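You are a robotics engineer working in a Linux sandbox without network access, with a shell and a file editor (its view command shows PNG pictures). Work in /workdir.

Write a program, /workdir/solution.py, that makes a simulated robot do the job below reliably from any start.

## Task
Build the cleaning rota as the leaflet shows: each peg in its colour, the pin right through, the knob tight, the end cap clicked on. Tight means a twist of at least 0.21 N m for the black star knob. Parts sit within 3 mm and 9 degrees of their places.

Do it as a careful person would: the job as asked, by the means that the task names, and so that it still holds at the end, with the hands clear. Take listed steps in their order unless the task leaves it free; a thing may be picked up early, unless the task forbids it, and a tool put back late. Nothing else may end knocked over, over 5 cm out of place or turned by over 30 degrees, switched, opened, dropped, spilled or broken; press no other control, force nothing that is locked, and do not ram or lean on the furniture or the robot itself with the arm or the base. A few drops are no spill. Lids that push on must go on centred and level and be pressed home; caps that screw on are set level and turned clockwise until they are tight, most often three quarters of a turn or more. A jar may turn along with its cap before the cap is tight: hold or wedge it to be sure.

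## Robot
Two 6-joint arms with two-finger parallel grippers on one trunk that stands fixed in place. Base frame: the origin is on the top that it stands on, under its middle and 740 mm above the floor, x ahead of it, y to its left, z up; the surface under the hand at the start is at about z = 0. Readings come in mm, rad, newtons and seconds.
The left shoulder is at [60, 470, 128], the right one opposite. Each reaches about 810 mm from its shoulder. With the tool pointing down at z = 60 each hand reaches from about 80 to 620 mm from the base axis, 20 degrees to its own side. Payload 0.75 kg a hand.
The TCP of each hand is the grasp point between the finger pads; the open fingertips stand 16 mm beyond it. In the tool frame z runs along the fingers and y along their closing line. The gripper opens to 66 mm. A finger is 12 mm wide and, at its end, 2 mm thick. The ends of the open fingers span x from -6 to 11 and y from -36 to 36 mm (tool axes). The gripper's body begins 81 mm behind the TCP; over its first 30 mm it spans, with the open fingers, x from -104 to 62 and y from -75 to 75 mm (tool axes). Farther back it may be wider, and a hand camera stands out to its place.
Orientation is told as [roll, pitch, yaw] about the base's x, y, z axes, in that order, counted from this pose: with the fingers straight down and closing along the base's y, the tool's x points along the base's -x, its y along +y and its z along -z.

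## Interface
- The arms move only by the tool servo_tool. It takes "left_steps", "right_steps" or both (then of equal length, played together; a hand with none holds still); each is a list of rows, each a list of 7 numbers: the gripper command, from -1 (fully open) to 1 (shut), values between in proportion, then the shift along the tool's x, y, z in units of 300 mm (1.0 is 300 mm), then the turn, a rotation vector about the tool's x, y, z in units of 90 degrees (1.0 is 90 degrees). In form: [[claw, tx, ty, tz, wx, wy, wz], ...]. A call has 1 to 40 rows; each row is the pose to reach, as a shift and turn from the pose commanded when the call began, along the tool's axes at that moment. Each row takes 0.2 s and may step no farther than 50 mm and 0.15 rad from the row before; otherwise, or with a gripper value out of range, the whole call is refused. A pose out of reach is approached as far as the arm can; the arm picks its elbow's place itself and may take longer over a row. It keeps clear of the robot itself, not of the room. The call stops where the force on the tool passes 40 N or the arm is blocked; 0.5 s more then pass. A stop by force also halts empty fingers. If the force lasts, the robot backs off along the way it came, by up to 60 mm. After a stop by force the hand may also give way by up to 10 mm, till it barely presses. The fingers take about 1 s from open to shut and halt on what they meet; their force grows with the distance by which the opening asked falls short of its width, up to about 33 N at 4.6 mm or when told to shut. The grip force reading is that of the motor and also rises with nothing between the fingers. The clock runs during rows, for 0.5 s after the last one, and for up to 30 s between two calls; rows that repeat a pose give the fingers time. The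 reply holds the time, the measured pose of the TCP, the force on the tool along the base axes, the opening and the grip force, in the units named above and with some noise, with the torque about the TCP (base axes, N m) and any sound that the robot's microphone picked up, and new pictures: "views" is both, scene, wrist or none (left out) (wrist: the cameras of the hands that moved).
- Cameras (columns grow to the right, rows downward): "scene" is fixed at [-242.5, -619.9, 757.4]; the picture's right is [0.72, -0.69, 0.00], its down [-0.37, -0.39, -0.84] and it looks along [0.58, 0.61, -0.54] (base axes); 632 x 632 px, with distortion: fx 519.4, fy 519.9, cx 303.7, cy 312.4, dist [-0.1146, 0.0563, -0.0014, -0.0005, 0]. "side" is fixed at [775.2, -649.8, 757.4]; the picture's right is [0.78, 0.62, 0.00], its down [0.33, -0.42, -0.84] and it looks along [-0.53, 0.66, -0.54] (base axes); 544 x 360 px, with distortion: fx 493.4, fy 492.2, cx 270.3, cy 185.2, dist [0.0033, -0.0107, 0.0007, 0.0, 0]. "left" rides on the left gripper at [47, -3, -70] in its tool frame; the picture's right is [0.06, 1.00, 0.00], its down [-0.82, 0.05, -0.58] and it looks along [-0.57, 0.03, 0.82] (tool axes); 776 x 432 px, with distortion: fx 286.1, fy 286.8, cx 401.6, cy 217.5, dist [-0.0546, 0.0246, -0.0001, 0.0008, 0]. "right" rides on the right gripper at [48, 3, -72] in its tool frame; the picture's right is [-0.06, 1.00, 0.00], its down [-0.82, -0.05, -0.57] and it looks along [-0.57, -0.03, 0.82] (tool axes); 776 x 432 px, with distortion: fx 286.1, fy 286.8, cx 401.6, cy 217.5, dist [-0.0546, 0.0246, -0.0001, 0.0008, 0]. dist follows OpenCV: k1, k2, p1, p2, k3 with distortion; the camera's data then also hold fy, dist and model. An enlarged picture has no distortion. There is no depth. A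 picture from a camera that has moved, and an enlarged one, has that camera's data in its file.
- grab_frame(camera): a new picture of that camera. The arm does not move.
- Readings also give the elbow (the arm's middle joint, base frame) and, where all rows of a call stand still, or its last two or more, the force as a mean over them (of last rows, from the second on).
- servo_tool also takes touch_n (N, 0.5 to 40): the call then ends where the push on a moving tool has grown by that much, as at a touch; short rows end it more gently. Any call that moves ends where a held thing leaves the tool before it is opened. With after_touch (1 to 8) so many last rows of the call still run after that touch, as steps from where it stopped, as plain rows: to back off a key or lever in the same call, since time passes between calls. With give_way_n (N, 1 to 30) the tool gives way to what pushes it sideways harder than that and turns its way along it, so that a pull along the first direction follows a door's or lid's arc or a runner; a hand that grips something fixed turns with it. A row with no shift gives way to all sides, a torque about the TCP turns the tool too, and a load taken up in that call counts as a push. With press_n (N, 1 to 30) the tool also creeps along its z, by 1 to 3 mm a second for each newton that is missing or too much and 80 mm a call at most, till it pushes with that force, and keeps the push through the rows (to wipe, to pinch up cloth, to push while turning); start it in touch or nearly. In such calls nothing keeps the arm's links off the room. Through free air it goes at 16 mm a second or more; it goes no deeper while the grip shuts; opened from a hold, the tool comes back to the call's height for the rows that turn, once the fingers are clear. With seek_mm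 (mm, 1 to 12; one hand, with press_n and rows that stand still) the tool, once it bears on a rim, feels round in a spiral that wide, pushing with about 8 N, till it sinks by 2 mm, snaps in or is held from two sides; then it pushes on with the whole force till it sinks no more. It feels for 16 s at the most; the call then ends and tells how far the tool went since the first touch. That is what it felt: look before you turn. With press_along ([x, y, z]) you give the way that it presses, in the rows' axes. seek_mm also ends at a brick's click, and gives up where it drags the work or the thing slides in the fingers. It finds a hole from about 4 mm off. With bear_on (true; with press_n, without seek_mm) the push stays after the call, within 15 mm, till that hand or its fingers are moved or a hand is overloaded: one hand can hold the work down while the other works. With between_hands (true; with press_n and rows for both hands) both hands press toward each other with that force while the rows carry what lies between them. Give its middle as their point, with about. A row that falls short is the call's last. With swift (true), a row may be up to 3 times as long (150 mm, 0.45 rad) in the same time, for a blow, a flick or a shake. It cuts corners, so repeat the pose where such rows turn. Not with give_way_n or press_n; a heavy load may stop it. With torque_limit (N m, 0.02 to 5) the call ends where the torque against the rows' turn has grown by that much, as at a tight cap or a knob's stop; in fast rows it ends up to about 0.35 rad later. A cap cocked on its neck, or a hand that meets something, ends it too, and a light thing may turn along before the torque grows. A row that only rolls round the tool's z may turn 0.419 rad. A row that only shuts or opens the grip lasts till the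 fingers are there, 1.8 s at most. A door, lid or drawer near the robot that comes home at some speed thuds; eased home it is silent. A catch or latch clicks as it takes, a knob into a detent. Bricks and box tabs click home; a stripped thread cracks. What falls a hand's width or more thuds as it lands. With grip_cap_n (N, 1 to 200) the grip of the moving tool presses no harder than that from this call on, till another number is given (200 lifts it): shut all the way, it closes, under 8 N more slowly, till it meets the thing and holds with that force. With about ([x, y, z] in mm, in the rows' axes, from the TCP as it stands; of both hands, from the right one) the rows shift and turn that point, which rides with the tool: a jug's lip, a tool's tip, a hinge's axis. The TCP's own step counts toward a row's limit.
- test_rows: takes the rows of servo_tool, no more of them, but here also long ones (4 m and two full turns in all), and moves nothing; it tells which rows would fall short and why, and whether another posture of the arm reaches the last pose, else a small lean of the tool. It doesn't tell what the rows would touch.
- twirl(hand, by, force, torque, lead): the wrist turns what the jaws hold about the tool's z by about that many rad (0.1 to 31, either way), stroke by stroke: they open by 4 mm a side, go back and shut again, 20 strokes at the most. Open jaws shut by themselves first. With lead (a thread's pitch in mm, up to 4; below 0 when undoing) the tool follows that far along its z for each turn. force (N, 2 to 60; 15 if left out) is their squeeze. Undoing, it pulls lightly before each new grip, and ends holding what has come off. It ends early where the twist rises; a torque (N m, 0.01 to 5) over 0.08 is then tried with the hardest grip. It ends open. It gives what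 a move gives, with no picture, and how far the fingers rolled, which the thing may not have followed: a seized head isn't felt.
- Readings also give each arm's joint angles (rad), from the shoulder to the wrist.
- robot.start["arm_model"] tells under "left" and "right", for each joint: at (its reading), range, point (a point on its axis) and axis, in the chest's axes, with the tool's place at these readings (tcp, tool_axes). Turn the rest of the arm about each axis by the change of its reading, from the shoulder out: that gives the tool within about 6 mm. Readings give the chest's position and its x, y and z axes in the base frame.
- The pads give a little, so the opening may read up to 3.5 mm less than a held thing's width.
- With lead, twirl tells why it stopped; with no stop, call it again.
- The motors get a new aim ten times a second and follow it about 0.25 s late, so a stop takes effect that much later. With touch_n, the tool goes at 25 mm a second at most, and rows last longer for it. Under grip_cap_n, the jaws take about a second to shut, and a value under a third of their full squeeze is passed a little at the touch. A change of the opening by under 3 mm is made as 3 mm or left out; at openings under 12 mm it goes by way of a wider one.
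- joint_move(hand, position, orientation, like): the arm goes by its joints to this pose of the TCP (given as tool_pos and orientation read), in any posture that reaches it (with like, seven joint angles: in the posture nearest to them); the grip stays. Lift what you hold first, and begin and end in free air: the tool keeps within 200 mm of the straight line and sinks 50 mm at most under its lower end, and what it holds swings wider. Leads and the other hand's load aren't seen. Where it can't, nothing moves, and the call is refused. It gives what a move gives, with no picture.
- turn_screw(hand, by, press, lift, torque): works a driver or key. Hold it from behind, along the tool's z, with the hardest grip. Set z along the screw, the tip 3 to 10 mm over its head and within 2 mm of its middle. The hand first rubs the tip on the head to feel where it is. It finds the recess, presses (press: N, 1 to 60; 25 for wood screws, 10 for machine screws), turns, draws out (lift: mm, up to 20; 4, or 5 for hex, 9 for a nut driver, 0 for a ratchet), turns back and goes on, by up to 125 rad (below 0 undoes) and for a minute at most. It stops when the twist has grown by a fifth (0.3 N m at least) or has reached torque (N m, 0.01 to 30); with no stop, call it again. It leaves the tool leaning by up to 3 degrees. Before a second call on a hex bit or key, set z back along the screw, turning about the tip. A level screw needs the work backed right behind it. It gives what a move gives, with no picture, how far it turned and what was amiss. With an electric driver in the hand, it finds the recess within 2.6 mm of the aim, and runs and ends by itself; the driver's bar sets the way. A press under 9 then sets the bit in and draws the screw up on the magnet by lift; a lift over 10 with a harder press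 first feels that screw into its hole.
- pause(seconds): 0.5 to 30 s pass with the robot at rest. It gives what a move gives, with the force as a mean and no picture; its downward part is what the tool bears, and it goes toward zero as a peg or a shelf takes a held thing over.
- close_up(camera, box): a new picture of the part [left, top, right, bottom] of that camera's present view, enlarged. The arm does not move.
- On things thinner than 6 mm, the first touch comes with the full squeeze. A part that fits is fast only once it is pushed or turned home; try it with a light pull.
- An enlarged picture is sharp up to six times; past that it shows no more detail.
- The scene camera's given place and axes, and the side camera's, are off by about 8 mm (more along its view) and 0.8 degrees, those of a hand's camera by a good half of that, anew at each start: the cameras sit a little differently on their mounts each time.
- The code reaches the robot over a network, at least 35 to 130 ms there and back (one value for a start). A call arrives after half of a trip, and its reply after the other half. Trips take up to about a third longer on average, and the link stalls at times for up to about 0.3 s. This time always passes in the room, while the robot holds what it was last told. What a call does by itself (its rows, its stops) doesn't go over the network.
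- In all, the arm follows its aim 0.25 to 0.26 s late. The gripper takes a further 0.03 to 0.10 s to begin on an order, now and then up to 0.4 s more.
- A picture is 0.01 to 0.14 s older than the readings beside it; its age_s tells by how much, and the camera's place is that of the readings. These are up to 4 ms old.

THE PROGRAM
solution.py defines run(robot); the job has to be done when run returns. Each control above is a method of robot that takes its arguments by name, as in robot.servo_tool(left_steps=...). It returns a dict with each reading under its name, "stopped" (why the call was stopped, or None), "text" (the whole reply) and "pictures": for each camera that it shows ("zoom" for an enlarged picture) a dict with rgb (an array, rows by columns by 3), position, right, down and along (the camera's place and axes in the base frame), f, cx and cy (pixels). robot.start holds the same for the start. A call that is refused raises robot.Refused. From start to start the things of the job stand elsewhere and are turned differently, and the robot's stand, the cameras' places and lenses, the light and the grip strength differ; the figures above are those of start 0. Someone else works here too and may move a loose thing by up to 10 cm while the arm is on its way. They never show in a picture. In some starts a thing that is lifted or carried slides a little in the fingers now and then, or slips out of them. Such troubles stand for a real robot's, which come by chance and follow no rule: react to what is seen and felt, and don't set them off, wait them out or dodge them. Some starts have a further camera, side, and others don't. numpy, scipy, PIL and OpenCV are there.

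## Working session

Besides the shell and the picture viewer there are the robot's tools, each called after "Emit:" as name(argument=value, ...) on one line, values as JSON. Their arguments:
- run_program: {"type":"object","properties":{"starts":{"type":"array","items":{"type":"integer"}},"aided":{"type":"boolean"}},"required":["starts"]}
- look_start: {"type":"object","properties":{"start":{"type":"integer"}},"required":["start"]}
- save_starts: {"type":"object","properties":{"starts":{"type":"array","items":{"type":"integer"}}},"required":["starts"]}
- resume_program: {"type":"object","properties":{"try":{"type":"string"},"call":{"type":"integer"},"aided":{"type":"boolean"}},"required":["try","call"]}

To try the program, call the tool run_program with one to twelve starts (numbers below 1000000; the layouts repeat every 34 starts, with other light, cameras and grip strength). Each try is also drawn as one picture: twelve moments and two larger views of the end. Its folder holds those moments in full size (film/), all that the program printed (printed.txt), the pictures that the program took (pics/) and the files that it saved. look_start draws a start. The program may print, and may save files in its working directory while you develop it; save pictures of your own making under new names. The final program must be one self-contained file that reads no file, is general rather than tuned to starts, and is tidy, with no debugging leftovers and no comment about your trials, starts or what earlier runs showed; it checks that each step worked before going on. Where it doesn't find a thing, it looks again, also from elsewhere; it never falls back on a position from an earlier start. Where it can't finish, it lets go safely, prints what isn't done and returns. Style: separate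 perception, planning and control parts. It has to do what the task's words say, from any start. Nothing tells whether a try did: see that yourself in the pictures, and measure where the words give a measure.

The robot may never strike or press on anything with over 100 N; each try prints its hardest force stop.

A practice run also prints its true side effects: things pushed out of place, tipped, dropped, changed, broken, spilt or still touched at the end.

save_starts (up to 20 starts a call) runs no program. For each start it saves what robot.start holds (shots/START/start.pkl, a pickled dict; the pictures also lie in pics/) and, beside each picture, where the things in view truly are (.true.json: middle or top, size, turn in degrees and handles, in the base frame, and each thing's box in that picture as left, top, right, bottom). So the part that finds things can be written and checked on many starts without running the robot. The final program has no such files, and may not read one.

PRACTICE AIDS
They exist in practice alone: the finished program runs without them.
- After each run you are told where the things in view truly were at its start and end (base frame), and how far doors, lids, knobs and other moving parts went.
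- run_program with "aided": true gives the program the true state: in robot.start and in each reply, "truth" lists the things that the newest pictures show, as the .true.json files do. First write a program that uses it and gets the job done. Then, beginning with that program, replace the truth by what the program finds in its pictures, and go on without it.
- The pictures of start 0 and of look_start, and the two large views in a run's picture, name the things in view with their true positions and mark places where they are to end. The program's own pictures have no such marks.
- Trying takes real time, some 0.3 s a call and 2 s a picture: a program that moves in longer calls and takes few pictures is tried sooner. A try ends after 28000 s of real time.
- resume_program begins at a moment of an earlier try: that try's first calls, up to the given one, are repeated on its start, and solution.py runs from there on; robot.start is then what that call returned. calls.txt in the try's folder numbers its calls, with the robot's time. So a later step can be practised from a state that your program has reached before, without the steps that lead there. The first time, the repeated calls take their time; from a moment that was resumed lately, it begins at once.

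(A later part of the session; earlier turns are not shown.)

```bash
cd /workdir && cat src/30_views.py src/35_colour.py src/40_fit.py
```

```text
# ======================================================================================
# Perception: hand cameras and their calibration
# ======================================================================================

class HandModel:
    """Where a hand and its camera truly are for given joint readings."""

    SPREAD = np.r_[np.radians([1, 0.5, 0.5, 2.5, 1.5, 2.5]), np.radians([0, 0.02, 0.05, 0.1, 0.1, 0]),
                   3, 3, 6, np.radians([0.35, 0.35, 0.35]), 2, 2, 1, np.radians([0.4, 0.4, 0])]

    def __init__(self, chain, mount):
        self.chain, self.given_mount = chain, mount
        self.adjust(np.zeros(len(self.SPREAD)))

    def adjust(self, errors):
        """Takes the errors of joints, sag, camera mount and arm base, in units of SPREAD."""
        self.errors = errors
        self.offset, self.sag, shift, turn, slide, lean = np.split(errors * self.SPREAD, [6, 12, 15, 18, 21])
        self.mount = self.given_mount @ pose(shift, rot_of(turn))
        self.base = turned(pose(slide), rot_of(lean), self.chain.shoulder)

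    def tool(self, angles):
        return self.base @ self.chain.forward(angles + self.offset + self.sag * self.chain.load(angles))

    def camera(self, angles):
        return self.tool(angles) @ self.mount

    def as_read(self, shift):
        """A true shift, in the axes that the readings are given in."""
        return shift @ self.base[:3, :3] @ rot(2, self.offset[0])

    def solve(self, tool):
        angles = self.chain.solve(inverse(self.base) @ tool) - self.offset
        return angles - self.sag * self.chain.load(angles)


class View:
    """One undistorted picture of a hand's camera, with the readings it was taken at."""

    def __init__(self, picture, hand, read, opening):
        self.hand, self.read, self.opening, self.exposure = hand, read, opening, 1.0
        self.focal = np.array([picture["f"], picture.get("fy", picture["f"])])
        self.centre = np.array([picture["cx"], picture["cy"]]) - 0.5
        self.rgb = np.ascontiguousarray(picture["rgb"], np.uint8)
        self.size = np.array(self.rgb.shape[1::-1])
        if picture.get("dist") is not None:
            lens = np.vstack([np.c_[np.diag(self.focal), self.centre], UP])
            maps = cv2.initUndistortRectifyMap(lens, np.array(picture["dist"], float), None, lens,
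                                               tuple(self.size), cv2.CV_32FC1)
            self.rgb = cv2.remap(self.rgb, *maps, cv2.INTER_CUBIC, borderMode=cv2.BORDER_REPLICATE)
        self.locate()

    def locate(self):
        self.tool = self.hand.tool(self.read)
        self.camera = self.tool @ self.hand.mount
        self.eye = self.camera[:3, 3]
        fingers = self.cover(apply(self.tool, finger_pieces(self.opening)))
        self.free = cv2.dilate(fingers, None, iterations=int(2 + self.focal[0] / 200)) == 0
        self.free[[0, 1, -2, -1]] = self.free[:, [0, 1, -2, -1]] = False

    def cover(self, pieces):
        """The mask of the pixels that show these convex pieces."""
        mask = np.zeros(self.rgb.shape[:2], np.uint8)
        for corners in pieces:
            cv2.fillConvexPoly(mask, cv2.convexHull(np.rint(self.project(corners)).astype(np.int32)), 1)
        return mask

    def specks(self):
        """Rays, sizes and descriptors of the small marks in the picture."""
        sift = cv2.SIFT_create(900, contrastThreshold=0.025, enable_precise_upscale=True)
        keys, marks = sift.detectAndCompute(cv2.cvtColor(self.rgb, cv2.COLOR_RGB2GRAY),
                                            self.free.astype(np.uint8))
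        spots = np.array([(*key.pt, key.size) for key in keys]).reshape(-1, 3)
        small = spots[:, 2] < 10
        rays = self.local_rays(spots[small, :2])
        return rays, spots[small, 2] * rays[:, 2] ** 1.5, unit(np.sqrt(marks[small])) if keys else None

    def edges(self):
        """For each pixel, its edge's doubled direction, scaled up to 127 by how plain the edge is."""
        tones = np.log(cv2.GaussianBlur(self.rgb.astype(np.float32), (0, 0), 0.7) + 30)
        tones += tones - tones.mean(2, keepdims=True)
        dx, dy = (cv2.Sobel(tones, -1, *order, scale=1 / 8) for order in ((1, 0), (0, 1)))
        doubled = np.dstack([(dx * dx - dy * dy).sum(2), (2 * dx * dy).sum(2)])
        size = length(doubled)
        return (127 * doubled / (cv2.dilate(size, None) * 0.3 + size * 0.7 + 0.05 ** 2)[..., None]).astype(np.int8)

    def labels(self):
        return name_colours(self.rgb, self.hand.table * self.exposure)

    def shows(self, middle, radius):
        """About how much of a ball is in the picture and clear of the fingers."""
        around = middle + radius * np.vstack([np.zeros(3), np.eye(3), -np.eye(3)]) * 0.7
        return (read_at(self.free, self.project(around)) & (self.depth(around) > 30)).mean()

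    def depth(self, points):
        return (points - self.eye) @ self.camera[:3, 2]

    def project(self, points):
        local = (points - self.eye) @ self.camera[:3, :3]
        return local[..., :2] / np.maximum(local[..., 2:], 5.0) * self.focal + self.centre

    def local_rays(self, pixels):
        flat = (pixels - self.centre) / self.focal
        return unit(np.concatenate([flat, np.ones(flat.shape[:-1] + (1,))], -1))

    def at_height(self, pixels, z):
        rays = self.local_rays(pixels) @ self.camera[:3, :3].T
        return self.eye + rays * (z - self.eye[2]) / np.minimum(rays[..., 2:], -0.05)


class Ties:
    """Pairs of rays from two views that show the same speck of texture."""

    def __init__(self, views):
        self.views = views
        specks = [(k, *view.specks) for k, view in enumerate(views) if len(view.specks[0]) > 10]
        found = []
        for (a, rays_a, sizes_a, marks_a), (b, rays_b, sizes_b, marks_b) in itertools.combinations(specks, 2):
            if 30 < length(views[a].eye - views[b].eye) < 600:
                gap = 1 - marks_a @ marks_b.T
                best, (first, second) = gap.argmin(1), np.partition(gap, 1, axis=1)[:, :2].T
                good = (first < 0.55 * second) & (gap.argmin(0)[best] == np.arange(len(best)))
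                found.append((np.tile([a, b], (good.sum(), 1)),
                              np.stack([rays_a[good], rays_b[best[good]]], 1),
                              sizes_a[good] / sizes_b[best[good]]))
        self.which, self.rays, self.growth = map(np.concatenate, zip(*found))

    def cameras(self):
        return np.array([view.hand.camera(view.read) for view in self.views])

    def cross(self, cameras):
        """Where each pair of rays meets, by which angle they miss, how well they fix the
        point's height (rad per mm) and whether the point is believable."""
        eyes = cameras[self.which, :3, 3]
        a, b = np.einsum("nkij,nkj->kni", cameras[self.which, :3, :3], self.rays)
        base, normal = eyes[:, 1] - eyes[:, 0], np.cross(a, b)
        off_a, off_b = np.cross(base, a), np.cross(base, b)
        miss = (base * normal).sum(1) / np.hypot(length(off_a), length(off_b))
        far_a, far_b = ((off * normal).sum(1) / (normal ** 2).sum(1) for off in (off_b, off_a))
        points = (eyes.sum(1) + far_a[:, None] * a + far_b[:, None] * b) / 2
        sound = ((np.minimum(far_a, far_b) > 100) & (np.maximum(far_a, far_b) < 900) & (points[:, 2] > -80)
                 & (abs(np.log(abs(self.growth * far_a / far_b))) < 0.55))
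        return points, miss, length(normal) / np.hypot(far_a, far_b), sound


def calibrate(hands, views, board=None):
    """Fits the hand models so that all views agree with each other and with the height of the
    board's sheet. Returns the points that the views share."""
    ties, nudge = Ties(views), 1e-3

    def cross(errors):
        for hand, share in zip(hands, np.split(errors, len(hands))):
            hand.adjust(share)
        return ties.cross(ties.cameras())

    errors = np.concatenate([hand.errors for hand in hands])
    for scale in np.geomspace(0.05 if board is None else 0.004, 0.001, 7):
        points, miss, grip, sound = cross(errors)
        level = sound & (abs(points[:, 2] - BOARD_TOP) < 8) & (board is not None)
        if board is not None:
            level &= (abs(apply(inverse(board), points)[:, :2]) < 105).all(1)
        tries = [cross(errors + step) for step in nudge * np.eye(len(errors) + 1)[:, 1:]]
        tries = np.array([np.r_[t[1][sound], (grip * (t[0][:, 2] - BOARD_TOP))[level]] for t in tries])
        slopes, change = (tries[1:] - tries[0]) / nudge, 0 * errors
        for _ in range(12):
            weighted = slopes * 0.2 * scale ** 2 / (scale ** 2 + (tries[0] + change @ slopes) ** 2) ** 2
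            change = -np.linalg.solve(weighted @ slopes.T + np.eye(len(errors)), weighted @ tries[0] + errors)
        errors = errors + change
    points, miss, grip, sound = cross(errors)
    for view in views:
        view.locate()
    return points[sound & (abs(miss) < 0.0015) & (grip > 3e-4)]

# ======================================================================================
# Perception: colours
# ======================================================================================

PAINTS = COLOURS + ["grey", "table", "wood", "teal", "cream", "steel", "ink", None]
# How much a pixel that is named by one paint speaks for another; plain paints show as mere edges.
ALIKE = {"white": {"grey": 0.8}, "black": {"grey": 0.6}, "cream": {"white": 1, "grey": 0.8},
         "steel": {"white": 1, "grey": 1, "black": 0.7, "wood": 0.4}, "orange": {"wood": 0.3}, "wood": {"orange": 0.6},
         "teal": {"blue": 0.5, "black": 0.6}}
LIKENESS = np.array([[ALIKE.get(a, {}).get(b, a == b) for b in PAINTS] for a in PAINTS], np.float32)
PLAIN = np.array([paint in ("ink", None) for paint in PAINTS])
SHADE = np.array([{"ink": 1, "cream": -1}.get(paint, 0) for paint in PAINTS])


def name_colours(rgb, table):
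    """The paint of each pixel, judged against the colour that the table has for this camera."""
    balance = (np.array([0.915, 1.0, 0.885]) / table).astype(np.float32)
    red, green, blue = cv2.split(cv2.GaussianBlur(rgb * balance, (0, 0), 0.8))
    light = (red + green + blue) / 3
    warm, sunny = (red - green) / (light + 0.15), ((red + green) / 2 - blue) / (light + 0.15)
    depth, hue = cv2.cartToPolar(warm, sunny, angleInDegrees=True)
    faded = light / (light + 0.15)
    rules = [("white", rgb.min(2) > 235),
             ("table", (np.hypot(warm + 0.1 * faded, 0.7 * (sunny - 0.09 * faded)) < 0.055 * faded) & (light > 0.22)),
             ("black", (depth < 0.18) & (light < 0.55)),
             ("grey", (depth < 0.18) & (light < 0.95)),
             ("white", depth < 0.18),
             ("red", ((hue < 40) | (hue > 345)) & (depth > 0.3)),
             ("orange", (hue < 64) & (depth > 0.72)),
             ("yellow", (hue > 70) & (hue < 115) & (depth > 0.48)),
             ("wood", (hue < 115) | (hue > 345)),
             ("green", hue < 190), ("teal", hue < 233), ("blue", hue < 272)]
    return np.select([rule for _, rule in rules], [PAINTS.index(paint) for paint, _ in rules],
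                     PAINTS.index("purple")).astype(np.uint8)


def table_colour(views):
    """The commonest colour where these views meet the table."""
    pixels, colours = np.mgrid[4:views[0].size[0]:8, 4:views[0].size[1]:8].reshape(2, -1).T, []
    for view in views:
        x, y, _ = view.at_height(pixels, 0).T
        on_table = (x > 0) & (x < 480) & (y > -380) & (y < 750) & read_at(view.free, pixels)
        colours.append(read_at(cv2.blur(view.rgb, (5, 5)), pixels[on_table]))
    colours = np.vstack(colours).astype(float)
    colours = colours[(colours.min(1) > 50) & (colours.max(1) < 245)]
    tints = np.log(colours[:, ::2] / colours[:, 1:2])
    greenish = tints.sum(1) < np.percentile(tints.sum(1), 50)
    for reach in (0.1, 0.06, 0.04):
        greenish = length(tints - np.median(tints[greenish], 0)) < reach
    return np.median(colours[greenish], 0)


def read_at(image, pixels):
    """The image's values at the nearest pixels."""
    column, row = np.moveaxis(np.rint(pixels).astype(int), -1, 0)
    return image[row.clip(0, image.shape[0] - 1), column.clip(0, image.shape[1] - 1)]


# ======================================================================================
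# Perception: fitting a shape's edges to views
# ======================================================================================

class Outline:
    """Points along those edges of a shape that a view can show, with their outward normals."""

    def __init__(self, shape, place, view, screens=()):
        spacing = 3 * length(apply(place, shape.middle) - view.eye) / view.focal[0]
        points, tangents, paints = shape.rims(place, view.project, spacing)
        seen = read_at(view.free, view.project(points)) & (view.depth(points) > 30)
        seen[seen] = ~shape.hides(place, view.eye, points[seen], -0.2)
        for thing in screens:
            seen[seen] = ~thing.shape.hides(thing.place, view.eye, points[seen], 1.0)
        self.view, self.points, self.paints, self.share = view, points[seen], paints[seen], seen.mean()
        along = unit(view.project(self.points + 0.1 * unit(tangents[seen])) - view.project(self.points))
        self.normals = along[:, ::-1] * [-1, 1]

    def support(self, points):
        """From 0 to 1: how well the picture shows the right edge at each of the moved points."""
        pixels, (nx, ny) = self.view.project(points), self.normals.T
        edge = (read_at(self.view.edges, pixels) * np.c_[nx * nx - ny * ny, 2 * nx * ny]).sum(-1).clip(0) / 127
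        return (0.25 + 0.75 * edge) * (0.25 + 0.75 * self.painted(pixels))

    def painted(self, pixels):
        inside, outside = (LIKENESS[self.paints, read_at(self.view.labels, pixels + step * self.normals)]
                           for step in (-2.0, 2.5))
        return (inside - outside).clip(0) + PLAIN[self.paints]

    def offsets(self, reach):
        """How far out along its normal each edge shows in the picture, and how surely."""
        steps = np.arange(-reach - 0.5, reach + 0.6, 0.5)
        pixels = self.view.project(self.points) + steps[:, None, None] * self.normals
        across = self.normals[:, ::-1] * [-1, 1]
        profile = np.mean([cv2.remap(self.view.rgb, (pixels + k * across).astype(np.float32), None,
                                     cv2.INTER_CUBIC) for k in (-1, 0, 1)], 0)
        slope = 2 * ndimage.gaussian_filter1d(profile, 1.3, 0, 1, mode="nearest") / (profile.mean((0, 2))[:, None] + 30)
        strength = length(slope) * (slope.sum(-1) * SHADE[self.paints] >= 0)
        low, peak, high = strength[:-2], strength[1:-1], strength[2:]
        merit = ((peak > low) & (peak >= high)) * peak ** 2 / (peak ** 2 + 0.06 ** 2) \
            * (0.3 + 0.7 * self.painted(pixels[1:-1]))
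        best = (merit * np.exp(-(steps[1:-1, None] / reach) ** 2)).argmax(0), np.arange(len(self.points))
        fine = 0.25 * (high - low)[best] / np.maximum((2 * peak - low - high)[best], 1e-6)
        return steps[1:-1][best[0]] + fine.clip(-0.5, 0.5), merit[best]


class Fit:
    """Moves a shape from a guessed place to where it best matches some views. The spread tells
    how far it may shift along, and turn about, the given axes through its middle."""

    def __init__(self, shape, place, views, spread, axes=np.eye(3), screens=()):
        self.shape, self.guess, self.screens = shape, place, screens
        self.spread = np.r_[spread[:3], np.radians(spread[3:])]
        self.frame, self.twist = pose(apply(place, shape.middle), axes), np.zeros(6)
        merits = [view.shows(self.frame[:3, 3], shape.radius) / length(view.eye - self.frame[:3, 3]) for view in views]
        self.views = [views[k] for k in np.argsort(merits)[-7:]]

    def placed(self, twist):
        twist = twist * self.spread
        move = pose(twist[..., :3], Rotation.from_rotvec(twist[..., 3:]).as_matrix())
        return self.frame @ move @ inverse(self.frame) @ self.guess

    @property
    def place(self):
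        return self.placed(self.twist)

    def outlines(self):
        outlines = [Outline(self.shape, self.place, view, self.screens) for view in self.views]
        return [outline for outline in outlines if len(outline.points) > 5]

    def search(self, tries=400):
        chance = np.random.default_rng(0)
        for width in (1.0, 0.4, 0.15):
            twists = self.twist + width * np.vstack([np.zeros(6), chance.normal(size=(tries, 6))])
            moves, total = self.placed(twists) @ inverse(self.place), np.zeros(len(twists))
            for outline in self.outlines():
                total += outline.support(outline.points @ moves[:, :3, :3].transpose(0, 2, 1)
                                         + moves[:, None, :3, 3]).sum(1)
            self.twist = twists[total.argmax()] * (self.spread > 0)
        return self

    def refine(self, *close_ups):
        self.views = [*self.views, *close_ups]
        for reach in (3.5, 2.5, 2.0):
            moves = self.placed(self.twist + 1e-3 * np.eye(6)) @ inverse(self.place)
            slopes, offsets, merits = [np.zeros((0, 7))], [[]], [[]]
            for outline in self.outlines():
                pixels = outline.view.project(outline.points)
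                shifts = [outline.view.project(apply(move, outline.points)) - pixels for move in moves]
                # The last unknown is by how much blur and glare swell all the edges.
                slopes.append(np.c_[1e3 * (shifts * outline.normals).sum(-1).T, np.full(len(pixels), 0.2)])
                offset, merit = outline.offsets(reach)
                offsets.append(offset)
                merits.append(merit)
            slopes, offsets, merits = map(np.concatenate, (slopes, offsets, merits))
            change = np.zeros(7)
            for scale in (reach / 2, reach / 3, 0.6, 0.6):
                weighted = slopes.T * 3 * merits / (1 + ((offsets - slopes @ change) / scale) ** 2) ** 1.5
                change = np.linalg.solve(weighted @ slopes + np.eye(7), weighted @ offsets - np.r_[self.twist, 0])
            self.twist = self.twist + change[:6]
        outlines = self.outlines()
        self.seen = sum(outline.share for outline in outlines)
        self.score = sum(o.share * o.support(o.points).mean() for o in outlines) / (self.seen + 0.02)
        return self
```

```bash
cd /workdir && cat src/45_votes.py src/50_scene.py
```

```text
# ======================================================================================
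# Perception: searching the table
# ======================================================================================

class Votes:
    """For each cell of the space just above the table, how many views see each paint there."""

    CORNER, CELL, SIZE = np.array([-120.0, -510.0, 0.0]), np.array([3.0, 3.0, 4.0]), (290, 470, 16)

    def __init__(self, views):
        self.views, self.counts = views, np.zeros((PAINTS.index("cream"), *self.SIZE), np.uint8)
        for view in views:
            labels = np.where(view.free, view.labels + 1, 0).astype(np.uint8)
            lens = np.vstack([np.c_[np.diag(view.focal), view.centre], UP]) @ view.camera[:3, :3].T
            near = length(self.spots(0) - view.eye) < 1.9 * view.eye[2]
            for level in range(self.SIZE[2]):
                corner = self.CORNER + level * self.CELL * UP - view.eye
                mapping = lens @ np.c_[np.diag(self.CELL)[:, [1, 0]], corner]
                seen = near * cv2.warpPerspective(labels, mapping, self.SIZE[1::-1],
                                                  flags=cv2.INTER_NEAREST | cv2.WARP_INVERSE_MAP)
                cells = np.nonzero(seen)
                self.counts[(seen[cells] - 1, *cells, level)] += 1
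        self.total, self.shares = self.counts.sum(0, np.uint8), {}

    def spots(self, z):
        return np.dstack([*np.indices(self.SIZE[:2]), np.zeros(self.SIZE[:2])]) * self.CELL + self.CORNER + z * UP

    def share(self, paint):
        if paint not in self.shares:
            votes = sum(weight * count for weight, count in zip(LIKENESS[PAINTS.index(paint)], self.counts) if weight)
            self.shares[paint] = (votes / (self.total + np.float32(0.7))).astype(np.float16)
        return self.shares[paint]

    def heights(self):
        """How high things may stand, given that no view sees the table through them."""
        return self.CELL[2] * np.cumprod((self.share("table") < 0.15) & (self.total > 0), 2, np.uint8).sum(2)

    @classmethod
    def cells(cls, points):
        return np.rint((points - cls.CORNER) / cls.CELL).astype(int)

    def read(self, field, point):
        """The value that a map of the table, or of the space above it, has nearest to a point."""
        return field[tuple(self.cells(point).clip(0, np.subtract(self.SIZE, 1))[:field.ndim])]

    @classmethod
    def footprint(cls, pieces):
        mask = np.zeros(cls.SIZE[:2], np.uint8)
        for corners in pieces:
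            cv2.fillConvexPoly(mask, cv2.convexHull(cls.cells(corners)[:, 1::-1].astype(np.int32)), 1)
        return mask > 0

    def guesses(self, shape, posture, ground):
        """The likeliest places of a shape in a posture, best first, as (merit, place). The ground
        gives the height of what it may rest on, and is NaN where it cannot be."""
        inset = max(2.5, shape.radius / 20)
        points, tangents, paints = shape.rims(posture, lambda spots: spots[:, :2] * [1, -1], 2.5 * inset)
        points, inward, paints = (a[~PLAIN[paints]] for a in (points, unit(np.cross(UP, tangents)), paints))
        main = np.bincount(paints).argmax()
        spots = self.blots(PAINTS[main], points[paints == main], ground)
        even = np.ptp(length(points[paints == main, :2])) < 1 and shape.radius < 50
        yaws = np.linspace(0, 2 * np.pi, 1 if even else int(3 * shape.radius / inset), endpoint=False)
        merits, strides = np.zeros((len(spots), len(yaws)), np.float32), np.array(self.total.strides)
        starts = (self.cells(spots) @ strides)[:, None]
        for sign, step in ((1, inset), (-1, -1.6 * inset)):
            for probe, paint in zip(points + step * inward, paints):
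                reach = self.cells(rot(2, yaws) @ probe + self.CORNER) @ strides
                merits += sign / len(points) * self.share(PAINTS[paint]).take(starts + reach, mode="clip")
        found = []
        while len(found) < 4 and merits.max(initial=0) > 0.05:
            spot, turn = np.unravel_index(merits.argmax(), merits.shape)
            found.append((merits[spot, turn], pose(spots[spot], rot(2, yaws[turn])) @ posture))
            merits[np.outer(length(spots - spots[spot]) < shape.radius, np.cos(yaws - yaws[turn]) > -0.5)] = 0
        return found

    def blots(self, paint, rim, ground):
        """The spots on the ground over which the paint gathers in about the size of a rim."""
        spots, size = self.spots(np.nan_to_num(ground)[..., None]), length(rim[:, :2]).mean()
        level = self.cells(spots + rim[:, 2].mean() * UP)[..., 2:].clip(0, self.SIZE[2] - 1)
        blot = np.take_along_axis(self.share(paint), level, 2)[..., 0].astype(np.float32) * (ground >= 0)
        blot = ndimage.uniform_filter(ndimage.maximum_filter(blot, 3), int(size / 2)) * (ground >= 0)
        hopeful = (blot > 0.2) & (blot > 0.8 * ndimage.maximum_filter(blot, int(size / 2)))
        return spots[ndimage.binary_dilation(hopeful, iterations=2) & (ground >= 0)]


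class Scene:
    """What is known of the things on the table."""

    def __init__(self, parts, shoulders):
        self.board, self.parts = Part("board", BOARD), parts
        self.named = {thing.name: thing for thing in [self.board, *parts]}
        self.holders = [Part("rack", RACK), Part("stand", STAND), Part("block", BLOCK)]
        self.trunk = [Thing(Shape([lathed([(48, 0), (48, 70)]), lathed([(32, 0), (32, 900)])]))]
        self.trunk += [Thing(Shape([lathed([(108, 0), (108, 25)], None, at)])) for at in shoulders]
        self.clutter = []
        self.forget()

    def forget(self):
        """Drops what was known of everything but the board and what is built on it."""
        self.fixed, self.bare, self.tidy = self.trunk[:], np.zeros(Votes.SIZE[:2]), np.ones(Votes.SIZE[:2])
        for thing in self.holders + self.parts:
            if not thing.built:
                thing.place = None

    def things(self, *left_out):
        return [thing for thing in [self.board, *self.holders, *self.parts, *self.fixed]
                if thing.place is not None and thing not in left_out]

    def obstacles(self, *left_out):
        return self.things(*left_out) + self.clutter

    def goal(self, part, host="board"):
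        """The built place of a part, reckoned from the board or from another part."""
        return self.named[host].place @ pose(np.subtract(part.goal, self.named[host].goal))

    def lane(self, part, height):
        """The point that a part's foot has to pass at some height above its built place."""
        x, y, z, heights = np.array([[*apply(self.goal(part, host), at * UP), at] for host, at in part.guides]).T
        return np.array([np.interp(height, heights, x), np.interp(height, heights, y), z[0] - heights[0] + height])

    def is_home(self, part, place):
        off = inverse(self.goal(part)) @ place
        turn = length(vector_of(off[:3, :3])) if part.yaws else np.arccos(min(off[2, 2], 1))
        return length(apply(off, part.shape.middle) - part.shape.middle) < 3 and turn < np.radians(9)

    def move(self, thing, place):
        for part in self.parts:
            if thing is self.board and part.built:
                part.place = place @ inverse(thing.place) @ part.place
        thing.place = place

    def track(self, thing, views, spread, least, screens=(), close_up=None):
        """Corrects the place of a thing from new views, unless it is hidden in them.
        Returns False if they show that it is not there."""
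        screens = [*screens, *neighbours(thing, self.things(thing))]
        fit = Fit(thing.shape, thing.place, views, spread, screens=screens).search().refine()
        TRACE("  track", thing.name, fit, fit.twist * spread)  # DEV
        if fit.seen > 0.05 and fit.score > least:
            self.move(thing, (fit.refine(close_up) if close_up else fit).place)
            if close_up: TRACE("   zoom", fit, fit.twist * spread)  # DEV
            return True
        return fit.seen < 0.15

    def confirm(self, part, views):
        """Whether the views show a part in its built place."""
        return self.track(part, views, [0.7, 0.7, 1.5, 1.5, 1.5, 1.5], 0.25) and self.is_home(part, part.place)

    def review(self, views):
        """Takes back the built parts that can come off again and are not in their places. Returns them."""
        astray = [part for part in self.parts if part.built and not part.captive and not self.confirm(part, views)]
        for part in astray:
            part.built = part.done = False
        return astray

    def grounds(self, part, others):
        """Maps of the height of what a part may rest on, each with how likely that is."""
        table, tops = self.bare.copy(), np.full_like(self.bare, np.nan)
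        for thing in others:
            if thing.shape in (BOARD, DISC, RACK):
                corners = apply(thing.place, thing.shape.solids[0].corners)
                tops[Votes.footprint([corners])] = corners[:, 2].max()
        table[tops > 0] = np.nan
        return [(table, 1.0), (tops, 0.7)] if part in self.parts else [(table, 1.0)]

    def seats(self, part):
        """The places that holders and the board have for a part."""
        seats = [holder.place @ pose(seat) for holder in self.holders
                 if holder.place is not None and holder.name == part.holder for seat in SEATS[holder.name]]
        return seats + [self.goal(part)] if part.handled else seats

    def sightings(self, part, votes, others):
        """Fits of the part at its likeliest places."""
        top, guesses, fits = part.shape.solids[-1], [], []
        for (ground, odds), posture in itertools.product(self.grounds(part, others), part.postures):
            vacant = [guess for guess in votes.guesses(part.shape, posture, ground)
                      if is_vacant(Thing(part.shape, guess[1]), others)]
            guesses += [(odds * merit * 0.85 ** rank, odds, place) for rank, (merit, place) in enumerate(vacant)]
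        guesses.sort(key=lambda guess: -guess[0])
        guesses = [guess[1:] for guess in guesses[:8] if guess[0] > 0.45 * guesses[0][0]]
        guesses += [(1.25, place) for place in self.seats(part)
                    if not part.is_peg or votes.read(votes.share(top.paint), apply(place, top.corners.mean(0))) > 0.1]
        if part.place is not None:
            guesses.append((1.0, part.place))
        for odds, place in guesses:
            fit = Fit(part.shape, place, votes.views, [2.5, 2.5, 0.4, 0, 0, 250 / part.shape.radius],
                      screens=neighbours(Thing(part.shape, place), others)).search(200).refine()
            middle = apply(fit.place, part.shape.middle)
            fit.score *= odds * min(votes.read(self.tidy, middle) / 0.85, 1) * 0.6 ** part.doubts(middle)
            fits.append(fit)
        return fits

    def find(self, parts, votes, least):
        """Gives each place to the part that matches it best."""
        fits = [(part, fit) for part in parts for fit in self.sightings(part, votes, self.things())]
        self.fits = fits  # DEV
        for part, fit in sorted(fits, key=lambda pair: -pair[1].score):
            home = part.handled and self.is_home(part, fit.place)
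            if part.place is None and fit.score > least and (home or is_vacant(fit, self.things())):
                part.place, part.built = fit.place, home
                part.score = fit.score  # DEV

    def find_board(self, votes):
        fits = [fit for fit in self.sightings(self.board, votes, self.fixed) if fit.score > 0.3]
        if not fits:
            raise Setback("the board is not to be seen")
        self.move(self.board, max(fits, key=lambda fit: fit.score).place)

    def take_stock(self, votes):
        """Finds all that is not built yet, and whatever else stands on the table."""
        rack, stand, block = self.holders
        loose = [part for part in self.parts if not part.built]
        self.forget()
        self.find([rack] + [part for part in loose if part.shape is DISC], votes, 0.3)
        self.map_leaflets(votes)
        stand.shape = STAND_WITH_PLATE
        self.find([stand], votes, 0.25)
        stand.shape = STAND
        self.find([block], votes, 0.3)
        self.bare[ndimage.binary_dilation(self.covered(votes, 36), iterations=2)] = np.nan
        self.tidy = ndimage.uniform_filter(1.0 * ((votes.share("table")[..., 0] > 0.15) | self.footprints(6)), 25)
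        self.find([part for part in loose if part.shape is not DISC], votes, 0.2)
        self.map_clutter(votes)
        plate = self.named["plate"]
        if plate in loose and plate.place is not None and plate.place[0, 1] < 0:
            plate.place = plate.place @ pose(rotation=rot(2, np.pi))

    def footprints(self, margin):
        covered = Votes.footprint([apply(thing.place, thing.shape.corners) for thing in self.things()])
        return ndimage.binary_dilation(covered, np.ones((3, 3)), int(margin / Votes.CELL[0]))

    def covered(self, votes, width):
        """Where unknown things of at least this width hide the table."""
        cells = int(width / Votes.CELL[0])
        return ndimage.binary_opening((votes.heights() > 0) & ~self.footprints(6), np.ones((cells, cells)))

    def map_leaflets(self, votes):
        """Whatever covers the table broadly up to its far edge is taken as a sheet leaning away."""
        broad = self.covered(votes, 51)
        spots = votes.spots(0)
        far = spots[:, 0, 0] < 660
        behind = np.cumprod(broad[far][::-1], 0)[::-1]
        patches, count = ndimage.label(behind * ~behind[spots[far, 0, 0] < 430].any(0))
        for patch in range(1, count + 1):
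            foot = rim_of(spots[far][patches == patch], 2)
            self.fixed.append(Thing(Shape([Solid(np.vstack([foot, foot + [173, 0, 300]]))])))
        self.bare[Votes.footprint([thing.shape.corners for thing in self.fixed])] = np.nan

    def map_clutter(self, votes):
        heights, spots = votes.heights(), votes.spots(0)
        patches = ndimage.label(ndimage.binary_opening((heights > 6) & ~self.footprints(6), np.ones((3, 3))))[0]
        strange = np.isin(patches, patches[~self.footprints(21)]) & (patches > 0) & (spots[..., 0] > 0)
        tiles = (patches * 1e4 + spots[..., :2] // 120 @ [100, 1])[strange]
        self.clutter = [Thing(Shape([prism(rim_of(spots[strange][tiles == tile], 2),
                                           np.percentile(heights[strange][tiles == tile], 80))]))
                        for tile in np.unique(tiles)]


def rim_of(spots, margin):
    """A coarse convex outline round some spots on the table."""
    grown = (spots[:, None] + oblong(-margin, margin, -margin, margin, 0)).reshape(-1, 3)
    rim = cv2.approxPolyDP(cv2.convexHull(grown[:, :2].astype(np.float32)), 1.5, True)[:, 0]
    return np.c_[rim, np.zeros(len(rim))]


def is_vacant(thing, others):
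    return clearance(others, apply(thing.place, thing.shape.solids[-1].corners.mean(0)), 5.0) > 2.5


def neighbours(thing, others):
    return [other for other in others
            if length(other.middle - thing.middle) < other.shape.radius + thing.shape.radius + 85]


def track_load(load, view, close_up=None):
    """Where a held thing sits in the tool's frame. It is taken to have slid only if that fits clearly better."""
    def fit(spread):
        return Fit(load.shape, view.tool @ load.place, [view], spread, view.tool[:3, :3])

    steady, slid = fit([0.7, 0.3, 0.6, 0.5, 1.2, 0.5]).refine(), fit([3, 0.3, 3, 0.5, 8, 0.5]).search().refine()
    best = slid if slid.score > steady.score + 0.1 else steady
    TRACE("  held", steady, steady.twist * [0.7, 0.3, 0.6, 0.5, 1.2, 0.5], "SLID" if best is slid else "or", slid, slid.twist * [3, 0.3, 3, 0.5, 8, 0.5])  # DEV
    if close_up: TRACE("   zoom", copy.copy(best).refine(close_up), (copy.copy(best).refine(close_up).twist - best.twist) * best.spread * [1, 1, 1, 57, 57, 57])  # DEV
    return inverse(view.tool) @ (best.refine(close_up) if close_up else best).place
```

```bash
cd /workdir && cat src/60_plan.py src/70_arm.py
```

```text
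# ======================================================================================
# Planning
# ======================================================================================

@functools.cache
def gripper_balls():
    """Balls that cover the shut gripper: x, y, z, radius, and the side that they open to."""
    balls = [(-55, 0, -112, 24, 0), (-84, 0, -108, 26, 0), (47, 0, -76, 19, 0), (33, 0, -92, 18, 0)]
    balls += [(x, y, -88, 17, 0) for x in (-21, -4, 12) for y in np.linspace(-66, 66, 9)]
    for piece, spacing in zip(finger_pieces(0), [3, 6, 9, 10, 10, 10] * 2):
        balls += [(*point, (spacing - 3) / 3, np.sign(point[1])) for point in Solid(piece).skin(spacing)]
    return np.array(balls)


class Body:
    """An arm with its fingers at some opening, and what it holds, among obstacles."""

    def __init__(self, hand, opening, obstacles, load=None):
        self.hand, self.obstacles, balls = hand, obstacles, gripper_balls()
        self.centres = balls[:, :3] + np.outer(balls[:, 4], [0, opening / 2, 0])
        self.radii = balls[:, 3]
        if load is not None:
            skin = apply(load.place, load.shape.skin)
            self.centres, self.radii = np.vstack([self.centres, skin]), np.r_[self.radii, np.zeros(len(skin))]

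    def reaches(self, angles):
        chain = self.hand.chain
        return (((angles > chain.low + 0.08) & (angles < chain.high - 0.08)).all(-1)
                & (abs(angles[..., 3]) < 2.0) & (angles[..., 4] > 0.3) & (chain.stretch(angles) < 0.99))

    def gap(self, angles, limit=20.0):
        """For each set of joint angles, the least gap to any obstacle, and the least to the table."""
        chain = self.hand.chain
        elbow, wrist, _, _ = chain.skeleton(angles + self.hand.offset)
        tool = self.hand.tool(angles)
        links = [np.linspace(*ends, 6, axis=1) for ends in (((chain.shoulder + elbow) / 2, elbow), (elbow, wrist),
                                                            (wrist, tool[:, :3, 3] - 135 * tool[:, :3, 2]))]
        centres = np.hstack([self.centres @ tool[:, :3, :3].transpose(0, 2, 1) + tool[:, None, :3, 3], *links])
        radii = np.r_[self.radii, np.full(18, 40)]
        gaps = [(clearance(self.obstacles, centres[:, some], limit + radii[some].max()) - radii[some]).min(1)
                for some in (radii < 5, radii >= 5)]
        return np.minimum(*gaps), (centres[..., 2] - radii).min(1)

    def strain(self, angles):
        """How awkward each posture is."""
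        return (0.1 * (angles[..., 3] / 1.2) ** 2 + 0.1 * (angles[..., 5] / 2.2) ** 4 + 0.03 / angles[..., 4] ** 2
                + 0.3 * ((self.hand.chain.stretch(angles) - 0.9).clip(0) / 0.07) ** 2)

    def rate(self, tools, rise, floor=0.0):
        """The cost of working at each pose and coming to it from above; infinite where that fails."""
        costs, angles = np.full(tools.shape[:-2], np.inf), self.hand.solve(tools)
        raised = self.hand.solve(shifted(tools, rise * UP))
        lean = np.arccos(np.clip(-tools[..., 2, 2], -1, 1))
        slant = np.arccos(tools[..., 2, :3] @ unit(self.hand.mount[:3, 3] - PAD))
        able = self.reaches(angles) & self.reaches(raised) & (abs(raised - angles) < 1).all(-1) & (lean < 1.1)
        lowest = (tools[able][:, 2, :3] @ self.centres.T + tools[able][:, 2, 3:] - self.radii).min(1)
        able[able] = lowest > floor + 0.2
        if able.any():
            gap = self.gap(angles[able], 12.0)[0]
            costs[able] = (self.strain(angles[able]) + 0.5 * lean[able] ** 2 + 2 * (slant[able] - 0.7).clip(0) ** 2
                           + np.where(gap > 0.3, 3 / (1 + gap.clip(0)) ** 1.5, np.inf))
        return costs

    def ladder(self, angles):
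        """Postures that lead from this one upward, and then inward to a tucked one."""
        chain, rungs = self.hand.chain, [angles]
        tool = chain.forward(angles)
        inward = unit((chain.shoulder - tool[:3, 3]) * [1, 1, 0]) * (chain.stretch(angles) > 0.6)
        for rise, retreat in ((25, 0), (60, 0), (100, 25), (160, 70)):
            rung = chain.solve(shifted(tool, rise * UP + retreat * inward))
            if self.reaches(rung) and abs(rung - rungs[-1]).max() < 1:
                rungs.append(rung)
        return rungs + [np.r_[angles[0], -0.25, 1.8, 0, 1.6, angles[5]]]

    def route(self, start, goal):
        """The cheapest joint waypoints from one posture to another, or None if all are blocked."""
        def cost(a, b, pace):
            far = length(np.subtract(*self.hand.chain.forward([a, b])[:, :3, 3])) + 60 * length(b - a)
            gap = np.minimum(*self.gap(np.linspace(a, b, int(far / pace) + 3)[1:], 30.0))
            return far * (1 + 0.03 * ((30 - gap).clip(0) ** 2).mean()) + 1e6 * (gap.min() < pace - 16)

        if not np.isfinite(goal).all():
            return None
        ups, downs = self.ladder(start), self.ladder(goal)
        climbs = [np.cumsum([0] + [cost(a, b, 14) for a, b in zip(rungs, rungs[1:])]) for rungs in (ups, downs)]
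        best, route = 1e6, None
        for i, j in sorted(np.ndindex(len(ups), len(downs)), key=sum):
            total = climbs[0][i] + climbs[1][j]
            if total < best and (total := total + cost(ups[i], downs[j], 20)) < best:
                best, route = total, ups[1:i + 1] + downs[j::-1]
        return route


PITCHES = [0] + [sign * angle for angle in (15, 28, 37, 45, 53, 70, 87, 105, 120, 130, 137, 143) for sign in (1, -1)]
FINGER_ROOM = 9.0


@dataclasses.dataclass
class Transfer:
    """One arm takes a part with a grip and brings it to a rest, or else to its place on the board."""
    hand: HandModel
    grip: np.ndarray
    opening: float
    rest: np.ndarray
    cost: float


def grips_of(part, step, backs):
    """Poses of the tool in the part's frame, and by how much each is drawn back from the full depth.
    Those in a column differ only by the part's symmetry."""
    pitch, back = np.array([(np.radians(angle), back) for angle in PITCHES for back in backs
                            if abs(angle) <= part.pitch]).T
    spots = part.hold + np.outer(5 * (abs(np.cos(pitch)) + abs(np.sin(pitch))), UP)
    turns = rot(2, np.radians(part.yaws or np.arange(0, 360, step)))[:, None] @ TOOL_DOWN @ rot(1, pitch)
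    grips = pose(spots - turns @ PAD - back[:, None] * turns[..., 2], turns)
    return (grips.reshape(1, -1, 4, 4), np.tile(back, len(grips))) if part.yaws else (grips, back)


def levelled(part, place):
    """The same place of a round part, spun so that its x axis is level."""
    if part.yaws or abs(place[2, 2]) > 0.98:
        return place
    across = unit(np.cross(UP, place[:3, 2]))
    return pose(place[:3, 3], np.c_[across, np.cross(place[:3, 2], across), place[:3, 2]])


def free_spots(radius, hands, obstacles):
    """Roomy spots on the table: one near each arm, and some that both can reach."""
    spots = np.mgrid[40:480:15, -200:620:15, 12:13].reshape(3, -1).T.astype(float)
    room = clearance(obstacles, spots, 90.0)
    far = [abs(length((spots - hand.chain.shoulder)[:, :2]) - 380) for hand in hands]
    chosen = []
    for reach in (*far, *[np.max(far, 0)] * 4):
        merit = room - 0.5 * (reach - 120).clip(0) - 1e3 * (room < radius + 5)
        for spot in chosen:
            merit -= 1e3 * (length(spots - spot) < 70)
        if merit.max() > -200:
            chosen.append(spots[merit.argmax()] * [1, 1, 0])
    return chosen


def rests(part, hands, obstacles):
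    """Free places on the table where a part can be put down to be taken anew."""
    postures = [posture for tilt, posture in zip(part.tilts, part.postures) if tilt == 0 or 80 < tilt <= part.pitch - 45]
    return [pose(spot, rot(2, yaw)) @ posture
            for spot in free_spots(part.shape.radius, hands, obstacles) for posture in postures
            for yaw in np.radians(np.arange(0, 360, 360 if posture[2, 2] > 0.9 and not part.yaws else 30))]


def rests_as_held(load, hands, obstacles):
    """Places on the table where a load can be let go from a hand that points straight down."""
    posture = pose(rotation=TOOL_DOWN) @ load.place
    lowest = min(apply(posture, load.shape.corners)[:, 2].min(), -FINGER_END[2] - 1)
    return [pose(spot - lowest * UP) @ posture for spot in free_spots(load.shape.radius, hands, obstacles)]


def cheapest_transfer(part, goal, hands, obstacles, room, step, backs):
    """The first move of the cheapest way to bring a part to its goal, by way of two rests at most."""
    grips, back = grips_of(part, step, backs)
    bodies = [Body(hand, part.width + room, obstacles) for hand in hands]

    def rate(place, rise=45, floor=0.0, every=round(15 / step)):
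        return np.array([body.rate(levelled(part, place) @ grips[::every], rise, floor) for body in bodies]) + 0.2 * back

    taking = rate(part.place, floor=min(apply(part.place, part.shape.corners)[:, 2].min(), 1.5), every=1)
    taking += 0.2 * part.setbacks * np.random.default_rng(part.setbacks).random(taking.shape)
    fitting = rate(shifted(goal, part.drop * UP), part.entry - part.drop + 25).min(1)
    ways = [(fitting, None)]
    if (taking.min(1) + fitting).min() > 1.3:
        places = rests(part, hands, obstacles)
        resting = np.array([rate(place).min(1) for place in places]).reshape(-1, *fitting.shape)
        onward = 1 + (resting + fitting).min((1, 2))
        further = 1 + ((resting[:, None] + resting).min((2, 3)) + onward).min(1, initial=np.inf)
        ways += [(cost + rest, place) for cost, rest, place in zip(resting, np.minimum(onward, further), places)]
    costs = np.array([taking + cost[:, None] for cost, _ in ways])
    way, hand, *grip = np.unravel_index(costs.argmin(), costs.shape)
    return Transfer(hands[hand], inverse(part.place) @ levelled(part, part.place) @ grips[tuple(grip)],
                    part.width + room, ways[way][1], costs.min())


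def plan_transfer(part, goal, hands, obstacles):
    """Tries roomy, deep grips first, and tight or shallow ones only for a part that is hard to get at."""
    transfer = cheapest_transfer(part, goal, hands, obstacles, FINGER_ROOM, 15, [0])
    if transfer.cost > 5:
        cramped = cheapest_transfer(part, goal, hands, obstacles, 6.0, 7.5, [0, 1.5, 3])
        transfer = cramped if cramped.cost + 0.5 < transfer.cost else transfer
    return transfer if np.isfinite(transfer.cost) else None


def handiest(part, held, places, hand, obstacles, drop, rise):
    """Of some places for a held part, and their equals by its symmetry, the one that suits the arm best."""
    spins = pose(rotation=rot(2, np.radians(np.arange(0, 360, 360 if part.yaws else 7.5))))
    places = (np.reshape(places, (-1, 1, 4, 4)) @ spins).reshape(-1, 4, 4)
    body = Body(hand, part.width + FINGER_ROOM, obstacles)
    costs = body.rate(shifted(places, (drop + 2) * UP) @ inverse(held), rise - drop)
    return places[costs.argmin()] if np.isfinite(costs).any() else None


def above(hand, spot, roll):
    """The posture with the tool pointing straight down at a spot, and its last joint at an angle."""
    return np.r_[hand.solve(pose(spot, TOOL_DOWN))[:5], roll]


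# Postures from which the hands' cameras cover the table with much overlap: bearing from the shoulder,
# distance, lean outward, lean sideways and roll of the tool (degrees and mm).
STATIONS = {
    "left": [(30, 250, 0, 0, 70), (45, 200, -15, 0, 0), (25, 360, 5, 0, 0), (15, 380, 15, 15, -70),
             (0, 300, -10, -15, 0), (-15, 390, 15, 0, 0), (-20, 240, 0, 0, -80), (-50, 200, -20, 0, 0),
             (-40, 400, 0, -15, 80), (-45, 500, 25, 0, 0), (-55, 340, -10, 15, 0), (-60, 470, 15, 0, 0),
             (-65, 430, 0, 0, -70), (-85, 300, -15, 0, 0), (-80, 420, 0, 0, 70)],
    "right": [(20, 380, 15, 0, 0), (30, 260, 0, 0, 70), (45, 220, -15, 0, 0), (42, 480, 25, 0, 0),
              (45, 400, 0, 15, -70), (55, 360, -10, -15, 0), (65, 430, 0, 0, 70), (80, 300, -15, 0, 0),
              (81, 400, 0, 0, -70)]}
PARKED = np.array([0, -0.3, 1.75, 0, 1.7, 0])
ROLL_REACH = 2.8
GIVE_UP = 2


def station(chain, bearing, distance, *turns):
    bearing, lean, sideways, roll = np.radians([bearing, *turns])
    return chain.solve(pose(chain.shoulder * [1, 1, 0] + rot(2, bearing) @ [distance, 0, 255],
                            rot(2, bearing) @ rot(1, -lean) @ rot(0, sideways) @ rot(2, roll) @ TOOL_DOWN))


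# ======================================================================================
# Control: one arm
# ======================================================================================

class Arm:
    """Drives one arm. Each joint trails its aim by a band of friction; the arm keeps track of
    where in that band each joint stands (slack) and aims past the goal accordingly."""

    WIDE = 66.0

    def __init__(self, robot, side):
        self.robot, self.side, self.sounds = robot, side, ""
        self.chain = Chain(robot.start["arm_model"][side], robot.start["chest position"])
        self.note(robot.start)
        picture = robot.start["pictures"][side]
        axes = Rotation.from_matrix(np.c_[picture["right"], picture["down"], picture["along"]])
        camera = pose(picture["position"], axes.as_matrix())
        self.hand = HandModel(self.chain, inverse(self.chain.forward(self.angles)) @ camera)
        self.aim, self.slack, self.asked_opening = self.angles, np.zeros(6), self.WIDE

    def note(self, reply):
        self.reply = reply  # DEV
        self.opening, self.push = reply[self.side + "_width"], reply[self.side + "_ft_force"][2]
        self.sounds += str(reply.get("heard") or "")
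        self.angles = self.chain.read(*(reply[f"{self.side}_{key}"]
                                        for key in ("joint angles", "tool_pos", "orientation")))

    @property
    def tool(self):
        return self.hand.tool(self.angles)

    def band(self, angles):
        by_load = np.array([0, 1.4, 1.3, 0, 1.15, 0]) * abs(self.chain.load(angles))
        return 1e-3 * (np.array([2.2, 2, 1.85, 2.5, 2.9, 2.3]) + by_load)

    def rows(self, aims):
        steps = inverse(self.chain.forward(self.aim)) @ self.chain.forward(np.array(aims))
        claw = np.full(len(aims), 1 - 2 * min(self.asked_opening / self.WIDE, 1))
        return np.c_[claw, steps[:, :3, 3] / 300, vector_of(steps[:, :3, :3]) / (np.pi / 2)].round(7).tolist()

    def play(self, aims, **options):
        """Sends the arm through these joint aims, one to a row. Returns whether a torque limit ended it."""
        if not np.isfinite(aims).all():
            raise Setback("the pose is out of reach")
        for first in range(0, len(aims), 20):
            batch = aims[first:first + 20]
            try:
                reply = self.robot.servo_tool(**{self.side + "_steps": self.rows(batch)}, **options)
            except self.robot.Refused as refusal:
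                raise Setback(refusal) from refusal
            self.note(reply)
            if stop := reply["stopped"]:
                TRACE("STOP", stop)  # DEV
                self.aim, self.slack = self.angles, np.zeros(6)
                if "torque_limit" in options and "torque" in stop:
                    return True
                raise Setback(stop)
            for aim in batch:
                self.aim, self.slack = aim, np.clip(self.slack + (aim - self.aim) / self.band(aim), -1, 1)
        return False

    def look(self):
        reply = self.robot.servo_tool(**{self.side + "_steps": self.rows([self.aim])}, views="wrist")
        self.note(reply)
        return View(reply["pictures"][self.side], self.hand, self.angles, self.opening)

    def close_up(self, view, point):
        """An enlarged view of what the latest view shows round a point."""
        half = view.size // 6
        middle = view.project(point).clip(half, view.size - half).astype(int)
        left, top, right, bottom = box = np.r_[middle - half, middle + half].tolist()
        picture = self.robot.close_up(camera=self.side, box=box)["pictures"]["zoom"]
        enlarged = View(picture, self.hand, self.angles, self.opening)
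        enlarged.exposure = enlarged.rgb.mean() / view.rgb[top:bottom, left:right].mean()
        return enlarged

    def set_fingers(self, opening):
        self.asked_opening = opening
        self.play([self.aim] * 2)

    def ease(self):
        """Stops pressing on whatever the hand touches."""
        self.play([self.angles] * 2)
        self.slack = np.zeros(6)

    def roll(self, angle, **options):
        """Turns the last joint alone."""
        return self.play(self.aim + np.outer(np.linspace(0.05, 1, 20), [0, 0, 0, 0, 0, angle]), **options)

    def travel(self, route):
        """Follows straight lines between joint waypoints through free air, easing in and out."""
        if not np.isfinite(route).all():
            raise Setback("the pose is out of reach")
        path = [self.angles]
        for goal in route:
            tools = self.chain.forward(np.linspace(path[-1], goal, 11))
            steps = inverse(tools[:-1]) @ tools[1:]
            count = 10 * max(length(steps[:, :3, 3]).max() / 36, length(vector_of(steps[:, :3, :3])).max() / 0.105)
            path += list(np.linspace(path[-1], goal, int(count) + 2)[1:])
        path = [(2 * path[0] + path[1]) / 3, *path[1:-1], (path[-2] + 3 * path[-1]) / 4, path[-1], path[-1]]
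        last, slack, aims = self.angles, self.slack, []
        for angles in path:
            moves = abs(angles - last) > 1e-3
            slack, last = np.where(moves, np.sign(angles - last), slack), np.where(moves, angles, last)
            aims.append(last + slack * self.band(last))
        self.play(aims)
        self.aim = self.angles + self.slack * self.band(self.angles)

    def slide(self, shift, point=PAD, step=12.0):
        """Moves a point of the tool along a straight line, without a command to turn."""
        count = int(length(shift) / step) + 1
        angles, slack, goals = self.angles, self.slack, [self.chain.forward(self.aim)]
        for _ in range(count):
            band, jacobian = self.band(angles), self.chain.jacobian(angles, point)
            per_mm, order = np.linalg.inv(jacobian)[:, :3], np.zeros(3)
            for _ in range(40):
                pull = slack * band + per_mm @ order
                moved = pull - np.clip(pull, -band, band)
                order += 0.7 * (self.hand.as_read(shift) / count - jacobian[:3] @ moved)
            angles, slack = angles + moved, (pull - moved) / band
            goals.append(shifted(goals[-1], order))
        # The motors ignore a change of aim of about a millimetre, so a small one goes by a detour.
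        detour = [shifted(goals[0], -1.4 * unit(order))] if length(order) < 1.4 and count == 1 else []
        self.play(self.chain.solve(np.array(detour + goals[1:] + goals[-1:])))

    def approach(self, point, target):
        """Slides a point of the tool slowly to a target. A sideways miss as small as the arm's own
        scatter is corrected only in part. Returns what is left to go."""
        miss = target - apply(self.tool, point)
        share = 1 - 0.2 / (0.2 + length(miss[:2]) ** 2)
        self.slide(miss * [share, share, 1], point, 4)
        return target - apply(self.tool, point)
```

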